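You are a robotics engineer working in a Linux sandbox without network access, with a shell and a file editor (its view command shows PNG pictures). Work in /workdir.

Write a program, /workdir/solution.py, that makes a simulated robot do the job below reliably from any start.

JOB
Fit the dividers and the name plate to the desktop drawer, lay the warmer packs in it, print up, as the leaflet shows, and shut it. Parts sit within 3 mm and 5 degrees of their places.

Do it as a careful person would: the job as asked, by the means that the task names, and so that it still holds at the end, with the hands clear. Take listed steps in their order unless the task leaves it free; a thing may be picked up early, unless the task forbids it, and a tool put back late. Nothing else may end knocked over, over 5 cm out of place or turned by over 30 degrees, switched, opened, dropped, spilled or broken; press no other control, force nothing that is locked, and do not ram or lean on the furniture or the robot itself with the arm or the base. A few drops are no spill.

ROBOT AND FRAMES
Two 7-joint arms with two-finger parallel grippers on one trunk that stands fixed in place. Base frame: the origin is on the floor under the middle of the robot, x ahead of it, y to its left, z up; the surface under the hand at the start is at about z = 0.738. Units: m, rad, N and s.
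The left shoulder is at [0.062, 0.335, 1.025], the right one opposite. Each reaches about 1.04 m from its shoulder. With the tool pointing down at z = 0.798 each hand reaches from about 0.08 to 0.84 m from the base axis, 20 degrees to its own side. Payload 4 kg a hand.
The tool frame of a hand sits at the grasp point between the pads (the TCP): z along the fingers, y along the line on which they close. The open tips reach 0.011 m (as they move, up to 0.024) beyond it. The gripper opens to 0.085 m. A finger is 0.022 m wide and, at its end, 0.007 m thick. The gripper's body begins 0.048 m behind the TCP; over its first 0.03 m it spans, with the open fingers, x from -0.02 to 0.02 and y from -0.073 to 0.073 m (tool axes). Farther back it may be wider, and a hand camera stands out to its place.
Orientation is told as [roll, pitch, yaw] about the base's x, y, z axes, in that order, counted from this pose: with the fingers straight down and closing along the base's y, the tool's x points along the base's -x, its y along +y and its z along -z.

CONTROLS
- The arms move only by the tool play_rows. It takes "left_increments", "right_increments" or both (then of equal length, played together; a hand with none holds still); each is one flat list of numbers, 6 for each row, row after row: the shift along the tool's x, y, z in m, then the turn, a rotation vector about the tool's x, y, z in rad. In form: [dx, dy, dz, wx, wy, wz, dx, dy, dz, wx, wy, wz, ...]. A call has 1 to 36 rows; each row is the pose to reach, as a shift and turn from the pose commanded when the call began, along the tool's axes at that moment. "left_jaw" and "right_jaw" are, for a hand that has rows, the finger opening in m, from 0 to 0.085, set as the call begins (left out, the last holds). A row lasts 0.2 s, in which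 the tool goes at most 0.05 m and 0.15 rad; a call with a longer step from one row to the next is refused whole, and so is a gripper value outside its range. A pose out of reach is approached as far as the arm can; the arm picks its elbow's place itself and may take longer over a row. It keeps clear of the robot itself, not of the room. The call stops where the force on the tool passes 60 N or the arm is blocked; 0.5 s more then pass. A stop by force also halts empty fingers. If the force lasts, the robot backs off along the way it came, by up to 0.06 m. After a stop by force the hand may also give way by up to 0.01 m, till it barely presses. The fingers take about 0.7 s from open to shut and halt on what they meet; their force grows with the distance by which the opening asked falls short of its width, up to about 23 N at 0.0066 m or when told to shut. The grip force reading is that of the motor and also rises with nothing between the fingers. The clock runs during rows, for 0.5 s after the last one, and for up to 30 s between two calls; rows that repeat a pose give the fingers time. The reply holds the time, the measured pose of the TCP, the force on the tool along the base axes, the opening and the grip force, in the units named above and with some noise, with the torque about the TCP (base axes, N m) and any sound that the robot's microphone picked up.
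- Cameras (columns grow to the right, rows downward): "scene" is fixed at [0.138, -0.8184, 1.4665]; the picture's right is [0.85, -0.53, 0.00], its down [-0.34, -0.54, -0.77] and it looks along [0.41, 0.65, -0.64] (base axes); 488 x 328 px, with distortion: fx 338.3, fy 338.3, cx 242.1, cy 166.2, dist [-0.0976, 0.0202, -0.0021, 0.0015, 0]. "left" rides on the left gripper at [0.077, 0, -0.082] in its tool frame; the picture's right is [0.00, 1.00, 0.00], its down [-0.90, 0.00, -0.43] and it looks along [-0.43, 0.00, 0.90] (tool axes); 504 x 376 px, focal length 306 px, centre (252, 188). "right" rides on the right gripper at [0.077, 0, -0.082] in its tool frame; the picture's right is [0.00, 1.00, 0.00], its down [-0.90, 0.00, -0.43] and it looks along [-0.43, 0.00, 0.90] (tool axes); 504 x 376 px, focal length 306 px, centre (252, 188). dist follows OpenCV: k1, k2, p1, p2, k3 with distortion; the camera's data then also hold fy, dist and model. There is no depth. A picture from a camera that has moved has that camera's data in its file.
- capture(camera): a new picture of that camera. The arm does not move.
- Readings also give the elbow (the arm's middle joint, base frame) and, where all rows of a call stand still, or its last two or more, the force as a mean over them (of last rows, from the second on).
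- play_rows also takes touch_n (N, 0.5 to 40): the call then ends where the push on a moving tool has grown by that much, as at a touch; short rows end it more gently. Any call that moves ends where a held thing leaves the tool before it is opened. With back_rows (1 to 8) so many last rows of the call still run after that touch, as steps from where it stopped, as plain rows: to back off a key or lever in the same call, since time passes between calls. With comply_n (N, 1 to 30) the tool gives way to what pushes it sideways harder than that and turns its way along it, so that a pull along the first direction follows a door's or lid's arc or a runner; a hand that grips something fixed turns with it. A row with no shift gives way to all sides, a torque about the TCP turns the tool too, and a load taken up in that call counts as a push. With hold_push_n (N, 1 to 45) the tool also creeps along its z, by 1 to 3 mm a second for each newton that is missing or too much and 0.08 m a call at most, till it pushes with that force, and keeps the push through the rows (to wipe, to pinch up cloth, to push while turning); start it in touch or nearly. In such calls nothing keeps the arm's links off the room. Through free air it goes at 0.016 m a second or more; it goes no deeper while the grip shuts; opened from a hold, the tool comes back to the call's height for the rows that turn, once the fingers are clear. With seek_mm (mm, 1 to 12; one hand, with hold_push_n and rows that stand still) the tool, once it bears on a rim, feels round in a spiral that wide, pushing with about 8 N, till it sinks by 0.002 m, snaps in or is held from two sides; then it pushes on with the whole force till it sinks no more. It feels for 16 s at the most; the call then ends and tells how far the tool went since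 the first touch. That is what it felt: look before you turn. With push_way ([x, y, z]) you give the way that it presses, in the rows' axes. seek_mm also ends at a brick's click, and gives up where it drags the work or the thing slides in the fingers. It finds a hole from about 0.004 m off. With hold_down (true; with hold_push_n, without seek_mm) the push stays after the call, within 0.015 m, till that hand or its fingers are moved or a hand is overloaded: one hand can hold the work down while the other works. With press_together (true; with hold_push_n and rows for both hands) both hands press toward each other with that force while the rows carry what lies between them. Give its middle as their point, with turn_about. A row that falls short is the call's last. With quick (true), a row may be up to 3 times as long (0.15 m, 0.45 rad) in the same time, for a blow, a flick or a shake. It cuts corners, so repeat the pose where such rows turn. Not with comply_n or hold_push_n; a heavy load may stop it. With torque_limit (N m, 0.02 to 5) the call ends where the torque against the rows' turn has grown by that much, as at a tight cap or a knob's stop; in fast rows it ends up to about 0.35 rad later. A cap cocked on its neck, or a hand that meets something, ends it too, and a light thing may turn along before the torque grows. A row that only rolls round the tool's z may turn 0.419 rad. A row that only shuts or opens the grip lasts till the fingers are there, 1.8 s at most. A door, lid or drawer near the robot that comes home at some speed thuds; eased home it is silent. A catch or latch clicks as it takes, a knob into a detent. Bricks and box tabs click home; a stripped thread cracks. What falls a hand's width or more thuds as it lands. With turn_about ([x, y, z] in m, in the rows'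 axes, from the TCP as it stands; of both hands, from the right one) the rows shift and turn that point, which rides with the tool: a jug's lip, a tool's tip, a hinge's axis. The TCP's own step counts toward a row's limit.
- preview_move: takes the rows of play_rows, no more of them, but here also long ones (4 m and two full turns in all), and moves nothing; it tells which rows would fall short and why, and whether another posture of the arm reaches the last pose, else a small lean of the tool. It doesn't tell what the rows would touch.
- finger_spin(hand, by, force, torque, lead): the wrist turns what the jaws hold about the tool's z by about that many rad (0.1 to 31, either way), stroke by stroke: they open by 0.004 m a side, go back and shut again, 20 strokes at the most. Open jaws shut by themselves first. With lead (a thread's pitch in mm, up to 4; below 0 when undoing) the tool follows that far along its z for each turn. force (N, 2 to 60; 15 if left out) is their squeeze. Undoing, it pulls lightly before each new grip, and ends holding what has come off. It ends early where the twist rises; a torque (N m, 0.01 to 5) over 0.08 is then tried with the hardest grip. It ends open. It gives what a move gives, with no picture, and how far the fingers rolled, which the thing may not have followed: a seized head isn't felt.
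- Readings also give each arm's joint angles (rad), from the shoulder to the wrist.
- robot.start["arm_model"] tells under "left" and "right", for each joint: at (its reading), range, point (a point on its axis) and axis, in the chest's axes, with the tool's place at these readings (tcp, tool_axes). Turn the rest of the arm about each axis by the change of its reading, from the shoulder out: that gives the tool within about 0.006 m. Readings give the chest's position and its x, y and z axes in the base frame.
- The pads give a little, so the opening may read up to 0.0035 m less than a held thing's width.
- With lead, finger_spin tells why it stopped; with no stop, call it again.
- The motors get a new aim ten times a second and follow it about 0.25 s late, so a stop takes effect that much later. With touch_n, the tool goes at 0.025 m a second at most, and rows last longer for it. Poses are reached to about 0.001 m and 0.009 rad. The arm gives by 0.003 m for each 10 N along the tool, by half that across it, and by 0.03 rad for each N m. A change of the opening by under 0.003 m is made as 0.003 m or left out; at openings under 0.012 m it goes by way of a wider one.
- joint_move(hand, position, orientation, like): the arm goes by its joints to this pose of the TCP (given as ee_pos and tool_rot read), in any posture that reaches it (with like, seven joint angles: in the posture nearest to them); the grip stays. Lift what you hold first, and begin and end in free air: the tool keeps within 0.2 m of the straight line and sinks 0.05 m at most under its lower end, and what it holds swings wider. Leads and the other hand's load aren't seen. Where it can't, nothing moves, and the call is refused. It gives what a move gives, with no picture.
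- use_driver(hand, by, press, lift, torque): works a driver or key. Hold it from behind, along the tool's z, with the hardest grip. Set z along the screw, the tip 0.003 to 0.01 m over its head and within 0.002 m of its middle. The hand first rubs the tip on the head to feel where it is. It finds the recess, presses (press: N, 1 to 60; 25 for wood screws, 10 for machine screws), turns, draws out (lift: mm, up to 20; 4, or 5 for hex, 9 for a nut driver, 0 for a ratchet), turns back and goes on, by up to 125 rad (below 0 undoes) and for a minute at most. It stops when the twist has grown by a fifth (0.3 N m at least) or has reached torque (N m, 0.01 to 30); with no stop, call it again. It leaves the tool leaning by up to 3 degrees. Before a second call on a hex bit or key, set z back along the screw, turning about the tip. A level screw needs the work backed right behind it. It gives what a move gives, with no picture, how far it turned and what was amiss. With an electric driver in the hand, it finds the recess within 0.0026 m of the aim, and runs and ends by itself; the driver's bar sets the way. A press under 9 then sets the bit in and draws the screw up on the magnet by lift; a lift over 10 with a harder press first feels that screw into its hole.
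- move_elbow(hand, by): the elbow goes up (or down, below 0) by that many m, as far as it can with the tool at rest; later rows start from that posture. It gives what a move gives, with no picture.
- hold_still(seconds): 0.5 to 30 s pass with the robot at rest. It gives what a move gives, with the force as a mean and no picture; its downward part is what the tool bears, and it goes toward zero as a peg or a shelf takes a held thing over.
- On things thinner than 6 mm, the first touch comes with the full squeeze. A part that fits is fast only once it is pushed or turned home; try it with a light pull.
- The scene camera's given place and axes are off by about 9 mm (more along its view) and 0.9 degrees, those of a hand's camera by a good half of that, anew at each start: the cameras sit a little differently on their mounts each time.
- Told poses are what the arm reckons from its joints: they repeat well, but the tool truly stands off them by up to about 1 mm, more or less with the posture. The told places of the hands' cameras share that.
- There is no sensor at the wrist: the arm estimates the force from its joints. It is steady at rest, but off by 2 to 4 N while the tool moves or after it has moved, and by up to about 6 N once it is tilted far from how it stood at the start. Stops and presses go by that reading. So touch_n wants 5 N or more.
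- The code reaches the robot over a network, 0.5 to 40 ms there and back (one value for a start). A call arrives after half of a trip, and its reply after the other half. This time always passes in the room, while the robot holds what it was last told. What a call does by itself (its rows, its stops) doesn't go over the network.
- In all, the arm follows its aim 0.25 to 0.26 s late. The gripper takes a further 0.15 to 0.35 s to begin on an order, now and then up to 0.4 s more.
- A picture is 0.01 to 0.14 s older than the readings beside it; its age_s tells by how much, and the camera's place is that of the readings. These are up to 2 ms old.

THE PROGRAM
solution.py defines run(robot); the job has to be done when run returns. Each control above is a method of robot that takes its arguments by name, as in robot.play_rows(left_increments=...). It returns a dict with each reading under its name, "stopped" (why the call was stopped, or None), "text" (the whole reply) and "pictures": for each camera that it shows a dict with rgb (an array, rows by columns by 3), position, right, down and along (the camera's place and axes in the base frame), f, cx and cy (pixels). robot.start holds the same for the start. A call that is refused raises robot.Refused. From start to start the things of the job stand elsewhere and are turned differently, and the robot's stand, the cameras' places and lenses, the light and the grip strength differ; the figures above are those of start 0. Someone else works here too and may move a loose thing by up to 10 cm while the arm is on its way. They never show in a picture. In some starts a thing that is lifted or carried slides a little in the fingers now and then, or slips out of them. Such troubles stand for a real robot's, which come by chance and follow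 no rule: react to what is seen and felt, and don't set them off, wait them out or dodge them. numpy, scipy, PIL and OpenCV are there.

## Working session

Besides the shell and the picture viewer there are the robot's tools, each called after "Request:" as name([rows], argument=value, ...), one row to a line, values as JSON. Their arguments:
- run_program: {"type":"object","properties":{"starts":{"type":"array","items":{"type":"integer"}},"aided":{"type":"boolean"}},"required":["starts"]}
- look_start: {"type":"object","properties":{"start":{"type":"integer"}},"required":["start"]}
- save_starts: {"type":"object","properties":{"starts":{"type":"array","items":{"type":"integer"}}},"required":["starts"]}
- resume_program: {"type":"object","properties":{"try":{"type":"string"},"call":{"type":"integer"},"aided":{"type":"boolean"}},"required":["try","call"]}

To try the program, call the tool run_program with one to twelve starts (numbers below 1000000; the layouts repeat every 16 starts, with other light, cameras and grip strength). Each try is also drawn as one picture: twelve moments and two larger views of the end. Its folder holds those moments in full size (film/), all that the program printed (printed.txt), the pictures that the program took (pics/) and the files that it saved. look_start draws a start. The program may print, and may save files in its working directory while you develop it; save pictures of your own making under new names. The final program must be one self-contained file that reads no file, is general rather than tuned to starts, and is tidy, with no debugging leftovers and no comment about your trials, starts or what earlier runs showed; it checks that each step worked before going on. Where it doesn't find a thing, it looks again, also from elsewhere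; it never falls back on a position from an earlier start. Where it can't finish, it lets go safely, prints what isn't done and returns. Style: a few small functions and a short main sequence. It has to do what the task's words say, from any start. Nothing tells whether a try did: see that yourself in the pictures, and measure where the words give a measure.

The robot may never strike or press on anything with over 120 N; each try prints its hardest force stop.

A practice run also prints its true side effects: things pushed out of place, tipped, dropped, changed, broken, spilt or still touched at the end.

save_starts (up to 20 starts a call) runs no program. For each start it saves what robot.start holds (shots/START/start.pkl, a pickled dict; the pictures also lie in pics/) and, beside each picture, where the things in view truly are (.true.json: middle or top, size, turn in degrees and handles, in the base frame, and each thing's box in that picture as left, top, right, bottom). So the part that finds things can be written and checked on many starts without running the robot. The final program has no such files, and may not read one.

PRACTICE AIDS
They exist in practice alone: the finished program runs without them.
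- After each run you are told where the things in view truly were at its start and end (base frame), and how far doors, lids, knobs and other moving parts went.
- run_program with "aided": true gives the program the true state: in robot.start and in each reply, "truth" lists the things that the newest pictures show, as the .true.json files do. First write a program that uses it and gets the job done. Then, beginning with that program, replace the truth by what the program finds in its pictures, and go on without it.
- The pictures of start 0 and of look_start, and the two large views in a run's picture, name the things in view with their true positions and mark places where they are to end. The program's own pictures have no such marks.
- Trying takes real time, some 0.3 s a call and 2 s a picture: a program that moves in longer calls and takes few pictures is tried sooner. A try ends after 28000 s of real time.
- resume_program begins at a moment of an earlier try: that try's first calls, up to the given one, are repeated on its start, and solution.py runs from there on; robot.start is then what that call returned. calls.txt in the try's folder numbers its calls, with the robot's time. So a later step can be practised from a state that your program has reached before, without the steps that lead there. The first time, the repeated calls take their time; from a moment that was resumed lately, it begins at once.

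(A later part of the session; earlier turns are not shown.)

```bash
cd /workdir && cat src/b_vision.py
```

```text
# ---------------------------------------------------------------- seeing

BINS = 12                                       # directions that edges are sorted into
ON_TABLE = (0.01, 0.01, 0.005, 0, 0, 0.05)      # how far a fit may shift and turn a thing, by its own axes
ANY_WAY = (0.01, 0.01, 0.01, 0.02, 0.02, 0.05)
SLIDING = (0.005, 0.005, 0.0003, 0, 0, 0.02)
IN_STAND = (0.01, 0.004, 0.0005, 0.05, 0, 0.04)
IN_HAND = (0.005, 0.0005, 0.005, 0.01, 0.05, 0.005)
LOOSE_MOUNT = (0.006,) * 3 + (0.012,) * 3


class View:
    """A picture of a hand's camera. The arm holds the correction to the camera's told place."""

    def __init__(self, picture, arm, hands):
        self.arm, self.hands = arm, hands
        self.told = shift(*picture["position"])
        self.told[:3, :3] = Rotation.from_matrix(
            np.array([picture["right"], picture["down"], picture["along"]]).T).as_matrix()
        self.focal, self.centre = picture["f"], np.array([picture["cx"], picture["cy"]]) - 0.5
        rgb = np.asarray(picture["rgb"], np.float32)
        self.rgb = cv2.GaussianBlur(rgb * np.float32(140 / np.percentile(rgb, 80)), (0, 0), 0.6)
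        self.size = np.array(rgb.shape[1::-1])

    @property
    def pose(self):
        return self.told @ self.arm.mount

    def pixels(self, seen):
        """Pixels of points that are given in the camera's axes."""
        return seen[..., :2] / np.maximum(seen[..., 2:], 1e-3) * self.focal + self.centre

    def project(self, points):
        return self.pixels(apply(np.linalg.inv(self.pose), points))

    def on_plane(self, pixels, z):
        """Where the rays through these pixels meet the level plane at height z."""
        rays = np.c_[(np.atleast_2d(pixels) - self.centre) / self.focal, np.ones(len(np.atleast_2d(pixels)))]
        rays, eye = rays @ self.pose[:3, :3].T, self.pose[:3, 3]
        return eye + rays * (z - eye[2]) / np.minimum(rays[:, 2:], -1e-3)

    def frames(self, pixels, margin=6):
        return ((pixels > margin) & (pixels < self.size - 1 - margin)).all(-1)

    def shows(self, points, things):
        """Which points lie in the picture and behind none of the things or hands."""
        shown = self.frames(self.project(points))
        for thing in list(things) + self.hands:
            back = np.linalg.inv(thing.pose)
            start = apply(back, points[shown])[:, None]
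            ray = apply(back, self.pose[:3, 3]) - start + 1e-12
            a = (thing.shape.boxes[:, 0] + 1e-5 - start) / ray
            b = (thing.shape.boxes[:, 1] - 1e-5 - start) / ray
            enter, leave = np.minimum(a, b).max(2), np.maximum(a, b).min(2)
            shown[shown] = ~((leave > np.maximum(enter, 0)) & (enter < 1)).any(1)
        return shown

    def sample(self, pixels):
        grid = pixels.reshape(len(pixels), -1, 2).astype(np.float32)
        colours = cv2.remap(self.rgb, grid, None, cv2.INTER_CUBIC, borderMode=cv2.BORDER_REPLICATE)
        return colours.reshape(pixels.shape[:-1] + (3,))

    def edges(self):
        """For each direction, how surely (0 to 1) an edge runs that way through each pixel."""
        smooth = cv2.GaussianBlur(np.log(self.rgb + 30), (0, 0), 0.7)
        gx, gy = (cv2.Sobel(smooth, cv2.CV_32F, *order) / 8 for order in ((1, 0), (0, 1)))
        xx, yy, xy = (cv2.GaussianBlur(p.sum(2), (0, 0), 0.7) for p in (gx * gx, gy * gy, gx * gy))
        strength = np.hypot(xx - yy, 2 * xy) ** 0.75
        strength = strength / (strength + 0.03 ** 1.5)
        across = np.arctan2(2 * xy, xx - yy) / 2
        return [strength * np.sin(across - k * PI / BINS) ** 16 for k in range(BINS)]

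    def edge_maps(self, slack):
        """The edges, widened by slack pixels. The border stands for all that is out of the picture."""
        disc = cv2.getStructuringElement(cv2.MORPH_ELLIPSE, (2 * slack + 1,) * 2)
        maps = np.array([cv2.GaussianBlur(cv2.dilate(edges, disc), (0, 0), 0.3 + slack / 2) for edges in self.edges])
        maps[:, [0, -1]] = maps[:, :, [0, -1]] = 0.2
        return maps


def outline(view, thing, others):
    """The thing's edge points that show in the view: their numbers, pixels and directions there."""
    points = apply(thing.pose, thing.shape.points)
    index = np.flatnonzero(view.shows(points, [thing, *others]))
    pixels = view.project(points[index])
    run = view.project(points[index] + thing.shape.step * thing.shape.directions[index] @ thing.pose[:3, :3].T)
    return index, pixels, run - pixels


def match_edges(view, thing, others, reach):
    """Looks across the thing's edges for edges in the picture, within reach pixels.

    Gives the model's points, the pixels found, the normals there and weights (0 where none was found).
    """
    index, pixels, run = outline(view, thing, others)
    length = np.linalg.norm(run, axis=1, keepdims=True) + 1e-9
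    along = run / length
    normal = along[:, ::-1] * [1, -1]
    aside = abs(normal @ pixels.T - (normal * pixels).sum(1, keepdims=True))
    ahead = abs(along @ pixels.T - (along * pixels).sum(1, keepdims=True))
    alone = ~((aside > 0.7) & (aside < 2.2) & (ahead < 0.6 * length) & (abs(along @ along.T) > 0.9)).any(1)
    index, pixels, along, normal = index[alone], pixels[alone], along[alone], normal[alone]
    if not len(index):
        return np.zeros((0, 3)), pixels, normal, np.zeros(0)
    offsets = span(reach + 1.5, 0.5)
    grid = (pixels[:, None, None] + offsets[:, None, None] * normal[:, None, None]
            + span(2, 1)[:, None] * along[:, None, None])
    profile = view.sample(grid).mean(2)
    slope = np.linalg.norm(profile[:, 4:] - profile[:, :-4], axis=2)
    before, here, after, offsets = slope[:, :-2], slope[:, 1:-1], slope[:, 2:], offsets[3:-3]
    merit = ((here >= before) & (here > after)) * np.minimum(here, 40) * np.exp(-0.5 * (offsets / reach) ** 2)
    best = np.arange(len(index)), merit.argmax(1)
    found = merit[best] > 5
    fine = 0.25 * (before - after)[best] / np.minimum((before - 2 * here + after)[best], -1e-6)
    offset = np.where(found, offsets[best[1]] + fine, 0)
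    return thing.shape.points[index], pixels + offset[:, None] * normal, normal, found * np.minimum(here[best] / 20, 1)


def edge_equations(view, pose, points, found, normal):
    """The misfit in pixels, and how it changes with the thing's pose and with the camera's mount."""
    relative = between(view.pose, pose)
    seen = apply(relative, points)
    pull = view.focal / seen[:, 2:] * np.c_[normal, -(normal * seen[:, :2]).sum(1) / seen[:, 2]]
    own = pull @ relative[:3, :3]
    return (((view.pixels(seen) - found) * normal).sum(1),
            np.c_[own, np.cross(points, own), -pull, -np.cross(seen, pull)])


def fit(thing, views, freedom, others=(), reaches=(4, 2.5, 1.5), arm=None):
    """Moves the thing till its edges lie on the pictures'; if an arm is given, its camera's mount too.

    Gives the share of the thing's edges in view that were found.
    """
    scale = np.r_[freedom, LOOSE_MOUNT if arm else np.zeros(6)]
    moved = np.zeros(12)
    for reach in reaches:
        matches = [match_edges(view, thing, others, reach) for view in views]
        weight = np.concatenate([m[3] for m in matches])
        if len(weight) < 12:
            return 0.0
        for tolerance in np.geomspace(reach, reach / 4, 5):
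            parts = [edge_equations(view, thing.pose, *m[:3]) for view, m in zip(views, matches)]
            misfit, slopes = np.concatenate([p[0] for p in parts]), np.vstack([p[1] for p in parts]) * scale
            weighted = slopes.T * (weight ** 2 / (1 + (misfit / tolerance) ** 2))
            step = -np.linalg.solve(weighted @ slopes + np.eye(12), weighted @ misfit + moved)
            moved += step
            thing.pose = thing.pose @ from_six((step * scale)[:6])
            if arm:
                arm.mount = arm.mount @ from_six((step * scale)[6:])
    return float(np.mean((weight > 0) & (abs(misfit) < 1)))


def scan(thing, view, poses, slack, others=(), count=160):
    """For each of many poses, how well (0 to 1) the thing's edges would lie on edges of the picture."""
    maps = view.edge_maps(slack)
    index, pixels, run = outline(view, thing, others)
    if not len(index):
        return np.zeros(len(poses))
    cell, crowd = np.unique(pixels // 6 @ [1, 1000], return_inverse=True, return_counts=True)[1:]
    worth = np.cumsum(np.minimum(np.linalg.norm(run, axis=1), 12 / crowd[cell]))
    index = index[np.searchsorted(worth, (np.arange(count) + 0.5) / count * worth[-1])]
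    points = thing.shape.points[index]
    ends = np.c_[np.r_[points, points + 0.002 * thing.shape.directions[index]], np.ones(2 * count)].T
    scores = []
    for chunk in np.array_split(np.linalg.inv(view.pose) @ poses, 1 + len(poses) // 1000):
        x, y, z = (chunk[:, :3].reshape(-1, 4) @ ends).astype(np.float32).reshape(len(chunk), 3, -1).swapaxes(0, 1)
        zoom = float(view.focal) / np.maximum(z, 1e-3)
        (u, u_next), (v, v_next) = np.split(x * zoom, 2, 1), np.split(y * zoom, 2, 1)
        direction = np.rint(np.arctan2(v_next - v, u_next - u) * (BINS / PI)).astype(int) % BINS
        column, row = (np.clip(np.rint(w + float(middle)), 0, int(size) - 1).astype(int)
                       for w, middle, size in zip((u, v), view.centre, view.size))
        scores.append(maps[direction, row, column].mean(1))
    return np.concatenate(scores)


def search(thing, views, extent, freedom, others=()):
    """Seeks the thing within extent (shifts and turns, by its own axes), from coarse to fine, then fits it.

    Gives the share of its edges that were found.
    """
    extent, random = np.array(extent, float), np.random.default_rng(0)
    pixel = min(np.linalg.norm(between(view.pose, thing.pose)[:3, 3]) / view.focal for view in views)
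    half = thing.shape.half
    unit = pixel / np.r_[1, 1, 1, np.sqrt(half @ half - half ** 2)] * (extent > 0)
    slack = 2
    while np.prod(1 + 2 * np.round(extent / (2 * slack * unit + 1e-9))) > 150000:
        slack += 1
    axes = [span(reach, 2 * slack * step + 1e-9) for reach, step in zip(extent, unit)]
    trials = np.stack(np.meshgrid(*axes), -1).reshape(-1, 6)
    while True:
        poses = thing.pose @ from_six(trials)
        scores = sum(scan(thing, view, poses, slack, others, 120 if len(poses) > 9000 else 300) for view in views)
        order = np.argsort(-scores)
        if slack == 0:
            break
        kept = trials[order[:30 * slack]]
        trials = np.r_[kept, np.resize(kept, (4000, 6)) + random.normal(0, 0.7 * slack, (4000, 6)) * unit]
        slack = slack * 2 // 3
    thing.pose = poses[order[0]]
    return fit(thing, views, freedom, others, (2.5, 1.5, 1.5))


def calibrate(arm, thing, views, others):
    """Finds how the arm's camera sits on its mount, and the thing's pose, from views from several sides."""
    points, seen = thing.shape.points[::20], []
    for view in views:
        alone = Thing(thing.name, thing.shape, thing.pose)
        search(alone, [view], (0.02, 0.02, 0.02, 0, 0, 0.03), ANY_WAY, others)
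        shown = points[view.shows(apply(alone.pose, points), others)]
        seen.append((shown, view.project(apply(alone.pose, shown))))

    def misfit(change):
        arm.mount, pose = from_six(change[:6]), thing.pose @ shift(*change[6:9]) @ turn(z=change[9])
        return np.concatenate([(view.project(apply(pose, shown)) - pixels).ravel()
                               for view, (shown, pixels) in zip(views, seen)] + [change[:6] / LOOSE_MOUNT])

    change = least_squares(misfit, np.zeros(10), loss="soft_l1", x_scale=0.01).x
    arm.mount, thing.pose = from_six(change[:6]), thing.pose @ shift(*change[6:9]) @ turn(z=change[9])
    return fit(thing, views, ON_TABLE, others, (3, 2, 1.5), arm)
```

```bash
cd /workdir && cat src/c_arm.py src/d_job.py src/dev.py
```

```text
# ---------------------------------------------------------------- moving

DOWN = turn(y=PI)                               # the tool with its fingers down, at yaw 0
CAMERA_TILT = 0.4425
CAMERA = shift(0.077, 0, -0.082) @ turn(y=-CAMERA_TILT) @ turn(z=PI / 2)
WIDE = 0.085
WRIST, ARM_LENGTH = 0.31, 0.722                 # from the TCP to the wrist; the most asked from shoulder to wrist


def yaw_and_lean(tool):
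    """Splits a tool's orientation into a turn about the vertical (0 to 2 pi) and a lean."""
    axis = np.cross([0, 0, -1], tool[:3, 2])
    size = np.linalg.norm(axis)
    lean = axis / (size + 1e-12) * np.arctan2(size, -tool[2, 2])
    return heading(turn(*-lean) @ tool @ DOWN) % (2 * PI), lean


def path(start, end, speed, spin=None):
    """Rows from start to end that ease in and out. The yaw never passes 0, near which the wrist's range ends."""
    (yaw, lean), (last_yaw, last_lean) = yaw_and_lean(start), yaw_and_lean(end)
    spin = last_yaw - yaw if spin is None else spin
    way = end[:3, 3] - start[:3, 3]
    rows = max(np.linalg.norm(way) / (0.2 * speed), (abs(spin) + np.linalg.norm(last_lean - lean)) / 0.14)
    count = int(np.ceil(rows)) + (2 if rows > 0.3 else 0)
    steps = np.minimum(np.minimum(np.arange(count), np.arange(count)[::-1]) + 1, 3) if count else np.ones(1)
    return [shift(*(start[:3, 3] + s * way)) @ turn(*(lean + s * (last_lean - lean))) @ turn(z=yaw + s * spin) @ DOWN
            for s in np.cumsum(steps) / steps.sum()]


class Arm:
    """One arm with its camera. It keeps the pose last commanded (aim), from which rows are counted."""

    def __init__(self, robot, side, readings):
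        self.robot, self.side, self.readings = robot, side, readings
        self.mount = np.eye(4)
        self.aim = self.pose
        self.load = None
        model = robot.start["arm_model"][side]
        self.shoulder = np.add(robot.start["chest position"], model["point"][1])
        self.wrist_sign = np.sign(np.dot(model["axis"][6], model["tool_axes"][2]))

    def read(self, name, side=None):
        return np.array(self.readings[f"{side or self.side}_{name}"], float)

    def pose_of(self, side):
        roll, pitch, yaw = self.read("tool_rot", side)
        return shift(*self.read("ee_pos", side)) @ turn(z=yaw) @ turn(y=pitch) @ turn(x=roll) @ DOWN

    @property
    def pose(self):
        return self.pose_of(self.side)

    def reaches(self, tool, spare=0.0):
        return 0.28 < np.linalg.norm(apply(tool, [0, 0, -WRIST]) - self.shoulder) < ARM_LENGTH - spare

    def leant(self, tool, point, angle):
        """The tool pose, tipped about the point so that the wrist comes nearer to the shoulder."""
        axis = np.cross(np.subtract(point, self.shoulder), [0, 0, 1])
        return shift(*point) @ turn(*(angle * axis / np.linalg.norm(axis))) @ np.linalg.inv(shift(*point)) @ tool

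    def play(self, poses, jaw=None, **options):
        """Plays the poses as rows. Tells whether all of them were played."""
        for first in range(0, len(poses), 36):
            chunk = poses[first:first + 36]
            order = {f"{self.side}_increments": [float(v) for p in chunk for v in to_six(between(self.aim, p))]}
            if jaw is not None:
                order[f"{self.side}_jaw"] = float(np.clip(jaw, 0, WIDE))
            reply = self.robot.play_rows(**order, **options)
            self.readings.update(reply)
            if reply["stopped"] or "out of reach" in reply["text"]:
                self.aim = self.pose
                return False
            self.aim = chunk[-1]
        return True

    def slide(self, target, speed=0.05, **options):
        """A straight move that may touch something."""
        return self.play(path(self.aim, target, speed), **options)

    def move(self, target, speed=0.22, jaw=None):
        """A straight move through free air, checked against the measured pose."""
        for _ in range(4):
            self.play(path(self.aim, target, speed) + [target], jaw)
            miss = to_six(between(target, self.pose))
            if np.linalg.norm(miss[:3]) < 0.0015 and np.linalg.norm(miss[3:]) < 0.013:
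                self.aim = self.aim @ from_six(0.3 * to_six(between(self.aim, self.pose)))
                return
            self.aim = self.pose
        raise Trouble(f"the {self.side} hand does not get to {np.round(target[:3, 3], 3)}")

    def rise(self, z, **options):
        if self.aim[2, 3] < z - 0.002:
            self.move(at_height(self.aim, z), **options)

    def travel(self, target, clear, **options):
        """Goes to the target without coming lower on the way across than the height clear."""
        self.rise(clear)
        self.move(at_height(target, max(clear, target[2, 3])), **options)
        if target[2, 3] < clear:
            self.move(target, **options)

    def grip(self, opening):
        """Sets the fingers, waits for them and gives their opening."""
        self.play([self.aim] * 3, opening)
        return float(self.read("opening"))

    def unwind(self):
        """Turns the hand till its camera is on the far side, which is the middle of the wrist's range."""
        spin = PI - yaw_and_lean(self.aim)[0]
        spin = min((spin, spin - 2 * PI, spin + 2 * PI),
                   key=lambda s: abs(self.read("joint angles")[6] - self.wrist_sign * s))
        self.play(path(self.aim, shift(*self.aim[:3, 3]) @ turn(z=PI) @ DOWN, 0.2, spin))

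    def viewpoint(self, point, distance, yaw=PI, slant=0.0):
        """The tool pose whose camera looks at the point, slanted toward yaw; leant over if out of reach."""
        facing = turn(z=yaw) @ turn(y=-slant) @ DOWN @ turn(z=PI / 2) @ shift(z=-distance) @ np.linalg.inv(CAMERA)
        for lean in np.arange(0, 0.9, 0.04):
            tool = self.leant(shift(*point) @ facing, point, lean)
            if self.reaches(tool, 0.01):
                break
        return tool

    def look(self):
        picture = self.robot.capture(camera=self.side)["pictures"][self.side]
        hands = [Thing("hand", hand_shape(float(self.read("opening", side))), self.pose_of(side))
                 for side in ("left", "right")]
        return View(picture, self, hands)


# ---------------------------------------------------------------- the drawer

class Bench:
    """The two arms, and what is known of the things before them."""

    def __init__(self, robot):
        readings = dict(robot.start)
        self.left, self.right = Arm(robot, "left", readings), Arm(robot, "right", readings)
        self.drawer, self.case = Thing("drawer", DRAWER, None), Thing("case", CASE, None)
        self.tray = Thing("tray", TRAY, None)
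        self.waiting, self.fitted = [], []

    def height(self, z):
        """The height in the base frame of a level in the drawer's frame."""
        return self.drawer.pose[2, 3] + z

    @property
    def opening(self):
        return between(self.drawer.pose, self.case.pose)[0, 3] - CASE_X + TRAVEL

    def contents(self):
        """The case and all that has been put in the drawer, where they now are."""
        return [self.case] + [Thing(t.name, t.shape, self.drawer.pose @ t.pose) for t in self.fitted]

    def view_drawer(self, arm, point, distance, yaw=PI, slant=0.0):
        arm.travel(arm.viewpoint(apply(self.drawer.pose, point), distance, heading(self.drawer.pose) + yaw, slant),
                   self.height(0.11))
        return arm.look()


def park(arm):
    arm.rise(arm.shoulder[2] - 0.08)
    arm.move(shift(0.45, 1.3 * arm.shoulder[1], arm.shoulder[2]) @ turn(z=PI) @ DOWN)


def find_drawer(bench):
    arm, drawer, case = bench.left, bench.drawer, bench.case
    for x, y in ((0.55, 0.03), (0.5, -0.1), (0.5, 0.2), (0.62, 0.0)):
        drawer.pose = shift(x, y, 0.756)
        arm.move(arm.viewpoint(drawer.pose[:3, 3], 0.45))
        view = arm.look()
        case.pose = drawer.pose @ shift(CASE_X - 0.04)
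        share = search(drawer, [view], (0.12, 0.2, 0.01, 0, 0, 0.5), ON_TABLE, [case])
        note("drawer", share, drawer.pose)
        if share > 0.55:
            case.pose = drawer.pose @ shift(CASE_X - 0.07)
            search(case, [view], (0.08, 0, 0, 0, 0, 0), ALONG_X)
            return view
    raise Trouble("the drawer is not to be seen")


def calibrate_on_drawer(bench, arm, views):
    """Looks at the drawer from several sides, which tells both its place and the camera's on the hand."""
    near = 0.05 * np.sign(arm.shoulder[1])
    for farther in (0.0, 0.04):
        views = views + [bench.view_drawer(arm, (-0.015, y, 0.02), distance + farther, yaw, slant)
                         for y, distance, yaw, slant in ((0, 0.31, PI, -0.4), (0, 0.28, PI, 0.35),
                                                         (near - 0.09, 0.25, 1.5 * PI, CAMERA_TILT),
                                                         (near + 0.09, 0.25, 0.5 * PI, CAMERA_TILT))]
        slid = between(bench.drawer.pose, bench.case.pose)
        share = calibrate(arm, bench.drawer, views, [bench.case])
        bench.case.pose = bench.drawer.pose @ slid
        fit(bench.case, views, ALONG_X, [bench.drawer])
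        note("calibrated", arm.side, share, arm.mount, bench.drawer.pose, bench.opening)
        if share > 0.6:
            return
    raise Trouble(f"the {arm.side} camera's views of the drawer do not agree")


def measure_drawer(bench, view, others=()):
    """Brings the drawer's pose up to date from one view."""
    slid = Thing("drawer", DRAWER, bench.drawer.pose)
    share = search(slid, [view], (0.008, 0.003, 0, 0, 0, 0), SLIDING, bench.contents() + list(others))
    note("measure drawer", view.arm.side, share, between(bench.drawer.pose, slid.pose))
    if share > 0.4:
        bench.drawer.pose = slid.pose
    return share > 0.4


def fingertips(bench, x, y, z):
    """The tool pose that puts the shut fingers' tips at this point of the drawer's frame."""
    return bench.drawer.pose @ shift(x, y, z + tip_reach(0)) @ turn(z=PI) @ DOWN


def pull_open(bench):
    """Draws the drawer out to its stop, so that the guides at its back are clear of the case."""
    arm = bench.left
    for _ in range(4):
        missing = TRAVEL - bench.opening
        if missing < 0.0012:
            return
        contact = fingertips(bench, -INNER_X - WALL + 0.011, 0.045, 0.042)
        arm.travel(contact @ shift(0.006), bench.height(0.11), jaw=0)
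        arm.slide(contact @ shift(-missing - 0.001), 0.03)
        for _ in range(12):
            pulled, force = -between(contact, arm.pose)[0, 3], np.linalg.norm(arm.read("ft_force")[:2])
            note("pull", pulled, missing, force)
            if pulled > missing - 0.001 and force > 8 or pulled > missing + 0.002 or force > 45:
                break
            arm.slide(arm.aim @ shift(-0.0015), 0.02)
        arm.slide(arm.pose @ shift(0.006), 0.03)
        arm.rise(bench.height(0.11))
        arm.grip(WIDE)
        bench.drawer.pose = bench.drawer.pose @ shift(-min(pulled, missing))
        view = bench.view_drawer(arm, (0, 0, 0.02), 0.3, slant=-0.1)
        measure_drawer(bench, view)
        fit(bench.case, [view], ALONG_X, [bench.drawer])
        note("opening", bench.opening)
    raise Trouble("the drawer does not come fully open")


# ---------------------------------------------------------------- dividers and name plate

def find_parts(bench):
    arm, tray = bench.left, Thing("tray", FULL_TRAY, None)
    for x, y in ((0.08, 0.35), (0.0, 0.45), (0.2, 0.4)):
        tray.pose = bench.drawer.pose @ shift(x, y, TABLE_Z)
        view = bench.view_drawer(arm, (x - 0.02, y, 0), 0.48)
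        share = search(tray, [view], (0.2, 0.15, 0, 0, 0, 0.5), ON_TABLE)
        note("tray", share, tray.pose)
        if share > 0.6:
            bench.tray.pose = tray.pose = at_height(tray.pose, bench.height(TABLE_Z))
            bench.waiting = [Thing(name, shape, tray.pose @ stand) for name, shape, stand in STANDS]
            return
    raise Trouble("the divider tray is not to be seen")


def plan_grasp(arm, pose, seat, points, opening):
    """Chooses how to hold a thing so that the arm reaches both it and its seat, leaning as little as can be.

    The fingertips go to one of the points (thing's frame) and close along its y. Gives the tool's pose in
    the thing's frame, the tool's pose for picking, and the seat, turned end for end where that is handier.
    """
    plans = []
    for point, flip, swap, pitch, lean in itertools.product(points, (0, PI), (0, PI), span(0.6, 0.05), np.arange(0, 0.3, 0.03)):
        hold = shift(*point) @ shift(z=0.011 * abs(np.sin(pitch))) @ turn(y=pitch) @ turn(z=flip) @ DOWN @ shift(z=-tip_reach(opening))
        pick, place = arm.leant(pose @ hold, apply(pose, point), lean), seat @ turn(z=swap) @ hold
        if all(arm.reaches(shift(z=up) @ tool) for tool in (pick, place) for up in (0, 0.07)):
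            twist = max(abs(wrap(yaw_and_lean(tool)[0] - PI - np.arctan2(*(tool[:2, 3] - arm.shoulder[:2])[::-1])))
                        for tool in (pick, place))
            plans.append((abs(pitch) + 4 * lean + max(twist - 1.2, 0) + between(hold, np.eye(4))[0, 3], hold, pick, swap))
    if not plans:
        raise Trouble("it is out of reach")
    return min(plans, key=lambda plan: plan[0])[1:]


def watch(bench, seat):
    """Sets the right camera where it sees the seat from the front and the side."""
    arm = bench.right
    point = apply(bench.drawer.pose, seat[:3, 3] + [0, 0, 0.04])
    arm.travel(arm.viewpoint(point, 0.39, heading(bench.drawer.pose) + 1.05, 0.85), bench.height(0.2))


def side_view(bench, others=()):
    """A picture of the watching camera, with its place made to agree with the drawer's known pose."""
    view, seen = bench.right.look(), Thing("drawer", DRAWER, bench.drawer.pose)
    share = fit(seen, [view], (0.002, 0.002, 0.002, 0.003, 0.003, 0.004), bench.contents() + list(others), (3, 2, 1.5))
    note("side", share, between(bench.drawer.pose, seen.pose))
    view.told = bench.drawer.pose @ np.linalg.inv(seen.pose) @ view.told
    return view



# ---- development wrapper
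import pickle as _pk, time as _tm, traceback as _tb, sys as _sys
class _Rec:
    def __init__(s, robot):
        s._r = robot; s.start = robot.start; s.Refused = robot.Refused; s.log = [('start', {}, dict(robot.start), '')]
    def __getattr__(s, n):
        f = getattr(s._r, n)
        def call(**kw):
            r = f(**kw)
            s.log.append((n, kw, dict(r), '>'.join(x.name for x in _tb.extract_stack()[:-1] if x.filename == _sys._getframe().f_code.co_filename)))
            return r
        return call
_run = run
def run(robot):
    global _REC
    _REC = _Rec(robot)
    try: _run(_REC)
    finally: _pk.dump(_REC.log, open('log.pkl', 'wb'))
def note(*a):
    def f(x):
        if isinstance(x, np.ndarray) and x.shape == (4, 4): return '[' + ' '.join('%.1f' % v for v in to_six(x) * 1000) + ']'
        if isinstance(x, np.ndarray): return '(' + ' '.join('%.3g' % v for v in x.ravel()) + ')'
        return '%.4g' % x if isinstance(x, (float, np.floating)) else str(x)
    s = '%d ' % len(_REC.log) + ' '.join(f(x) for x in a)
    open('notes.txt', 'a').write(s + '\n')
```

```bash
cd /workdir && cat ex5.py rep.py mont.py tru.py
```

```text
def run(robot):
    b=Bench(robot); L,R=b.left,b.right
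    L.unwind(); R.unwind(); park(R)
    calibrate_on_drawer(b,L,[find_drawer(b)])
    pull_open(b)
    find_parts(b); park(L)
    keep=b.drawer.pose,b.case.pose
    calibrate_on_drawer(b,R,[]); b.drawer.pose,b.case.pose=keep
    seats=[shift(0,0,0.016)@turn(z=PI/2)]+[shift(0,y,0.016) for y in GUIDES_Y]
    for k,seat in enumerate(seats[:2]):
        part=b.waiting.pop(0)
        watch(b,seat)
        pts=[(0,0,-0.003)] if k==0 else [(0.019,0,-0.003),(-0.019,0,-0.003)]
        L.travel(L.viewpoint(part.pose[:3,3],0.33 if k==0 else 0.22,heading(part.pose)+PI,0.1),b.height(0.13),jaw=WIDE)
        v=L.look(); p0=part.pose
        sh=search(part,[v],(0.012,0.008,0,0,0,0.03),IN_STAND,b.waiting+[b.tray]); note('part',sh,between(p0,part.pose))
        hold,pick,swap=plan_grasp(L,level(part.pose),b.drawer.pose@seat,pts,0.004); seat=seat@turn(z=swap)
        L.move(shift(z=0.035)@pick,jaw=0.02); L.move(pick,0.06)
        note('grip',L.grip(0),L.read('grasp_force'),L.read('ft_force'))
        inhand=np.linalg.inv(hold)
        L.move(shift(z=0.03)@pick,0.05)
        L.travel(b.drawer.pose@shift(z=0.062)@seat@hold,b.height(0.115),speed=0.12)
        part.pose=L.pose@inhand
        v=L.look(); measure_drawer(b,v,[part]); w=side_view(b,[part])
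        sh=search(part,[v,w],(0.01,0,0.01,0,0.1,0),IN_HAND,[b.drawer]+b.contents()); note('inhand',sh,between(L.pose@inhand,part.pose))
        hold=between(part.pose,L.pose)
        def at(h,x=0,y=0): return b.drawer.pose@shift(z=h)@seat@shift(x,y)@hold
        for x,y in [(0,0),(0,0.0012),(0,-0.0012),(0,0.002),(0,-0.002),(0.0012,0),(-0.0012,0),(0.002,0),(0,0)]:
            L.slide(at(0.04,x,y)); note('TRY',x,y)
            for h in (0.036,0.033,0.031,0.029,0.027,0.024,0.02):
                L.slide(at(h,x,y)); note('  ',h,between(b.drawer.pose@seat,L.pose@np.linalg.inv(hold)),(b.drawer.pose@seat)[:3,:3].T@L.read('ft_force'),(b.drawer.pose@seat)[:3,:3].T@L.read('torque'))
                if L.read('ft_force')[2]>8: break
            part.pose=L.pose@np.linalg.inv(hold); p0=part.pose; w=side_view(b,[part])
            sh=search(part,[w],(0.003,0,0.01,0,0.1,0),IN_HAND,[b.drawer]+b.contents()); note('  inhand',sh,between(p0,part.pose))
            if np.abs(to_six(between(p0,part.pose))[4])>0.015:
                hold=between(part.pose,L.pose)
            L.slide(shift(z=0.02)@L.aim)
        for h in (0.03,0.018,0.015,0.012,0.006,0.002,0,-0.001,-0.002):
            L.slide(at(h)); note('  ',h,between(b.drawer.pose@seat,L.pose@np.linalg.inv(hold)),L.read('ft_force'))
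            if L.read('ft_force')[2]>10: break
        L.grip(0.015); L.slide(shift(z=0.06)@L.aim); L.look()
import pickle,glob,time,numpy as np,cv2,types
from mont import mont
np.set_printoptions(suppress=True,linewidth=200,precision=2)
for _f in sorted(glob.glob('/workdir/src/[a-z]_*.py')): exec(compile(open(_f).read(),_f,'exec'))
def load(run):
    log=pickle.load(open(glob.glob(f'/workdir/runs/{run}/log.pkl')[-1],'rb'))
    rob=types.SimpleNamespace(start=log[0][2]); rd=dict(rob.start)
    arms={s:Arm(rob,s,rd) for s in ('left','right')}; views=[]
    for i,(n,kw,r,st) in enumerate(log):
        if n=='capture' and kw['camera']!='scene':
            rob.capture=lambda camera:r
            v=arms[kw['camera']].look(); v.truth=r.get('truth'); v.call=i; v.stack=st; v.tool={s:a.pose for s,a in arms.items()}; views.append(v)
        elif n not in('capture','note'): rd.update(r)
    return log,arms,views
def draw(v,things,sc=2,others=()):
    im=cv2.resize(np.clip(v.rgb[:,:,::-1]*1.15,0,255).astype(np.uint8),None,fx=sc,fy=sc,interpolation=cv2.INTER_CUBIC)
    for t in things:
        o=[x for x in list(things)+list(others) if x is not t]
        for u in outline(v,t,o)[1]: im[int((u[1]+.5)*sc),int((u[0]+.5)*sc)]=(255,128,0)
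        p,f,n,w=match_edges(v,t,o,1.5); uv=v.project(apply(t.pose,p))
        for u,e,ww in zip(uv,np.linalg.norm(uv-f,axis=1),w): cv2.circle(im,(int((u[0]+.5)*sc),int((u[1]+.5)*sc)),1 if sc>1.5 else 0,(0,255,0) if e<1 and ww>0 else (0,0,255),-1)
    cv2.putText(im,f'{v.call} {v.arm.side}',(5,18),0,0.55,(0,255,255),1)
    return im
def six(p): return to_six(p)*1000
import sys,cv2,numpy as np,glob
def mont(files,out,cols=2,sc=1.5,rot=False):
    ims=[]
    for f in files:
        im=cv2.imread(f) if isinstance(f,str) else f
        if rot: im=im[::-1,::-1]
        im=cv2.resize(im,None,fx=sc,fy=sc,interpolation=cv2.INTER_CUBIC if sc>=1 else cv2.INTER_AREA)
        if isinstance(f,str): cv2.putText(im,f.split('/')[-1][:-4],(5,18),0,0.55,(0,255,255),1)
        ims.append(im)
    H=max(i.shape[0] for i in ims); W=max(i.shape[1] for i in ims)
    ims=[cv2.copyMakeBorder(i,0,H-i.shape[0],0,W-i.shape[1],0) for i in ims]
    while len(ims)%cols: ims.append(ims[0]*0)
    cv2.imwrite(out,np.vstack([np.hstack(ims[i:i+cols]) for i in range(0,len(ims),cols)]))
import json,pickle,numpy as np,glob
def things(s):
    out={}
    for f in glob.glob(f'/workdir/shots/{s}/pics/*.true.json'):
        for t in json.load(open(f))['things']: out[(t['name'],tuple(t['centre']))]=t
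    return list(out.values())
def start(s): return pickle.load(open(f'/workdir/shots/{s}/start.pkl','rb'))
ALL=sorted(int(f.split('/')[-1]) for f in glob.glob('/workdir/shots/*'))
```

```bash
cd /workdir && sed -i 's/^SLIDING = .*/&\nALONG_X = (0.005, 0, 0, 0, 0, 0)/' src/b_vision.py && cat src/[a-d]_*.py ex5.py src/dev.py > solution.py && python -c "import solution"
```

```text
(no output)
```

Request:
run_program(starts=[7], aided=true)

```text
start 7: the program ran to its end; ended at 317 s after 267 calls; force stops 0; side effects: none; picture: runs/010_start7/film.png
truly, at the start (base frame, m): long divider middle [0.586, 0.401, 0.764], turned 11.0 degrees; short divider middle [0.501, 0.42, 0.764], turned 11.0 degrees; short divider middle [0.495, 0.455, 0.764], turned 11.0 degrees; short divider middle [0.489, 0.489, 0.764], turned 11.0 degrees; name plate middle [0.639, 0.502, 0.766], turned -79.0 degrees; foot warmer pack middle [0.504, -0.173, 0.758], turned -82.0 degrees; foot warmer pack middle [0.604, -0.251, 0.758], turned -83.0 degrees; foot warmer pack middle [0.696, -0.243, 0.758], turned 98.0 degrees; foot warmer pack middle [0.779, -0.146, 0.758], turned -81.0 degrees; hand warmer pack middle [0.513, -0.26, 0.758], turned -89.0 degrees; hand warmer pack middle [0.596, -0.164, 0.758], turned 93.0 degrees; hand warmer pack middle [0.687, -0.155, 0.758], turned -88.0 degrees; hand warmer pack middle [0.787, -0.234, 0.758], turned -87.0 degrees; desktop drawer middle [0.555, 0.117, 0.77], slid to 0.1763 (shut 0.0, open 0.2); divider tray middle [0.575, 0.459, 0.751], turned -79.0 degrees; desktop drawer unit middle [0.771, 0.139, 0.778], turned -84.0 degrees
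truly, at the end (base frame, m): long divider middle [0.566, 0.119, 0.776], turned -84.0 degrees; short divider middle [0.575, 0.029, 0.775], turned 6.0 degrees; short divider middle [0.495, 0.455, 0.764], turned 11.0 degrees; short divider middle [0.489, 0.489, 0.764], turned 11.0 degrees; name plate middle [0.639, 0.502, 0.766], turned -79.0 degrees; foot warmer pack middle [0.504, -0.173, 0.758], turned -82.0 degrees; foot warmer pack middle [0.604, -0.251, 0.758], turned -83.0 degrees; foot warmer pack middle [0.696, -0.243, 0.758], turned 98.0 degrees; foot warmer pack middle [0.779, -0.146, 0.758], turned -81.0 degrees; hand warmer pack middle [0.513, -0.26, 0.758], turned -89.0 degrees; hand warmer pack middle [0.596, -0.164, 0.758], turned 93.0 degrees; hand warmer pack middle [0.687, -0.155, 0.758], turned -88.0 degrees; hand warmer pack middle [0.787, -0.234, 0.758], turned -87.0 degrees; desktop drawer middle [0.531, 0.115, 0.77], slid to 0.2 (shut 0.0, open 0.2); desktop drawer unit middle [0.771, 0.139, 0.778], turned -84.0 degrees; warmer tray middle [0.646, -0.203, 0.747], turned -85.0 degrees
truly, parts that move: desktop drawer slides from 0 (shut) to 200 (open) mm: 176.3 at the start, 176.3 to 200 on the way, 200 at the end
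```

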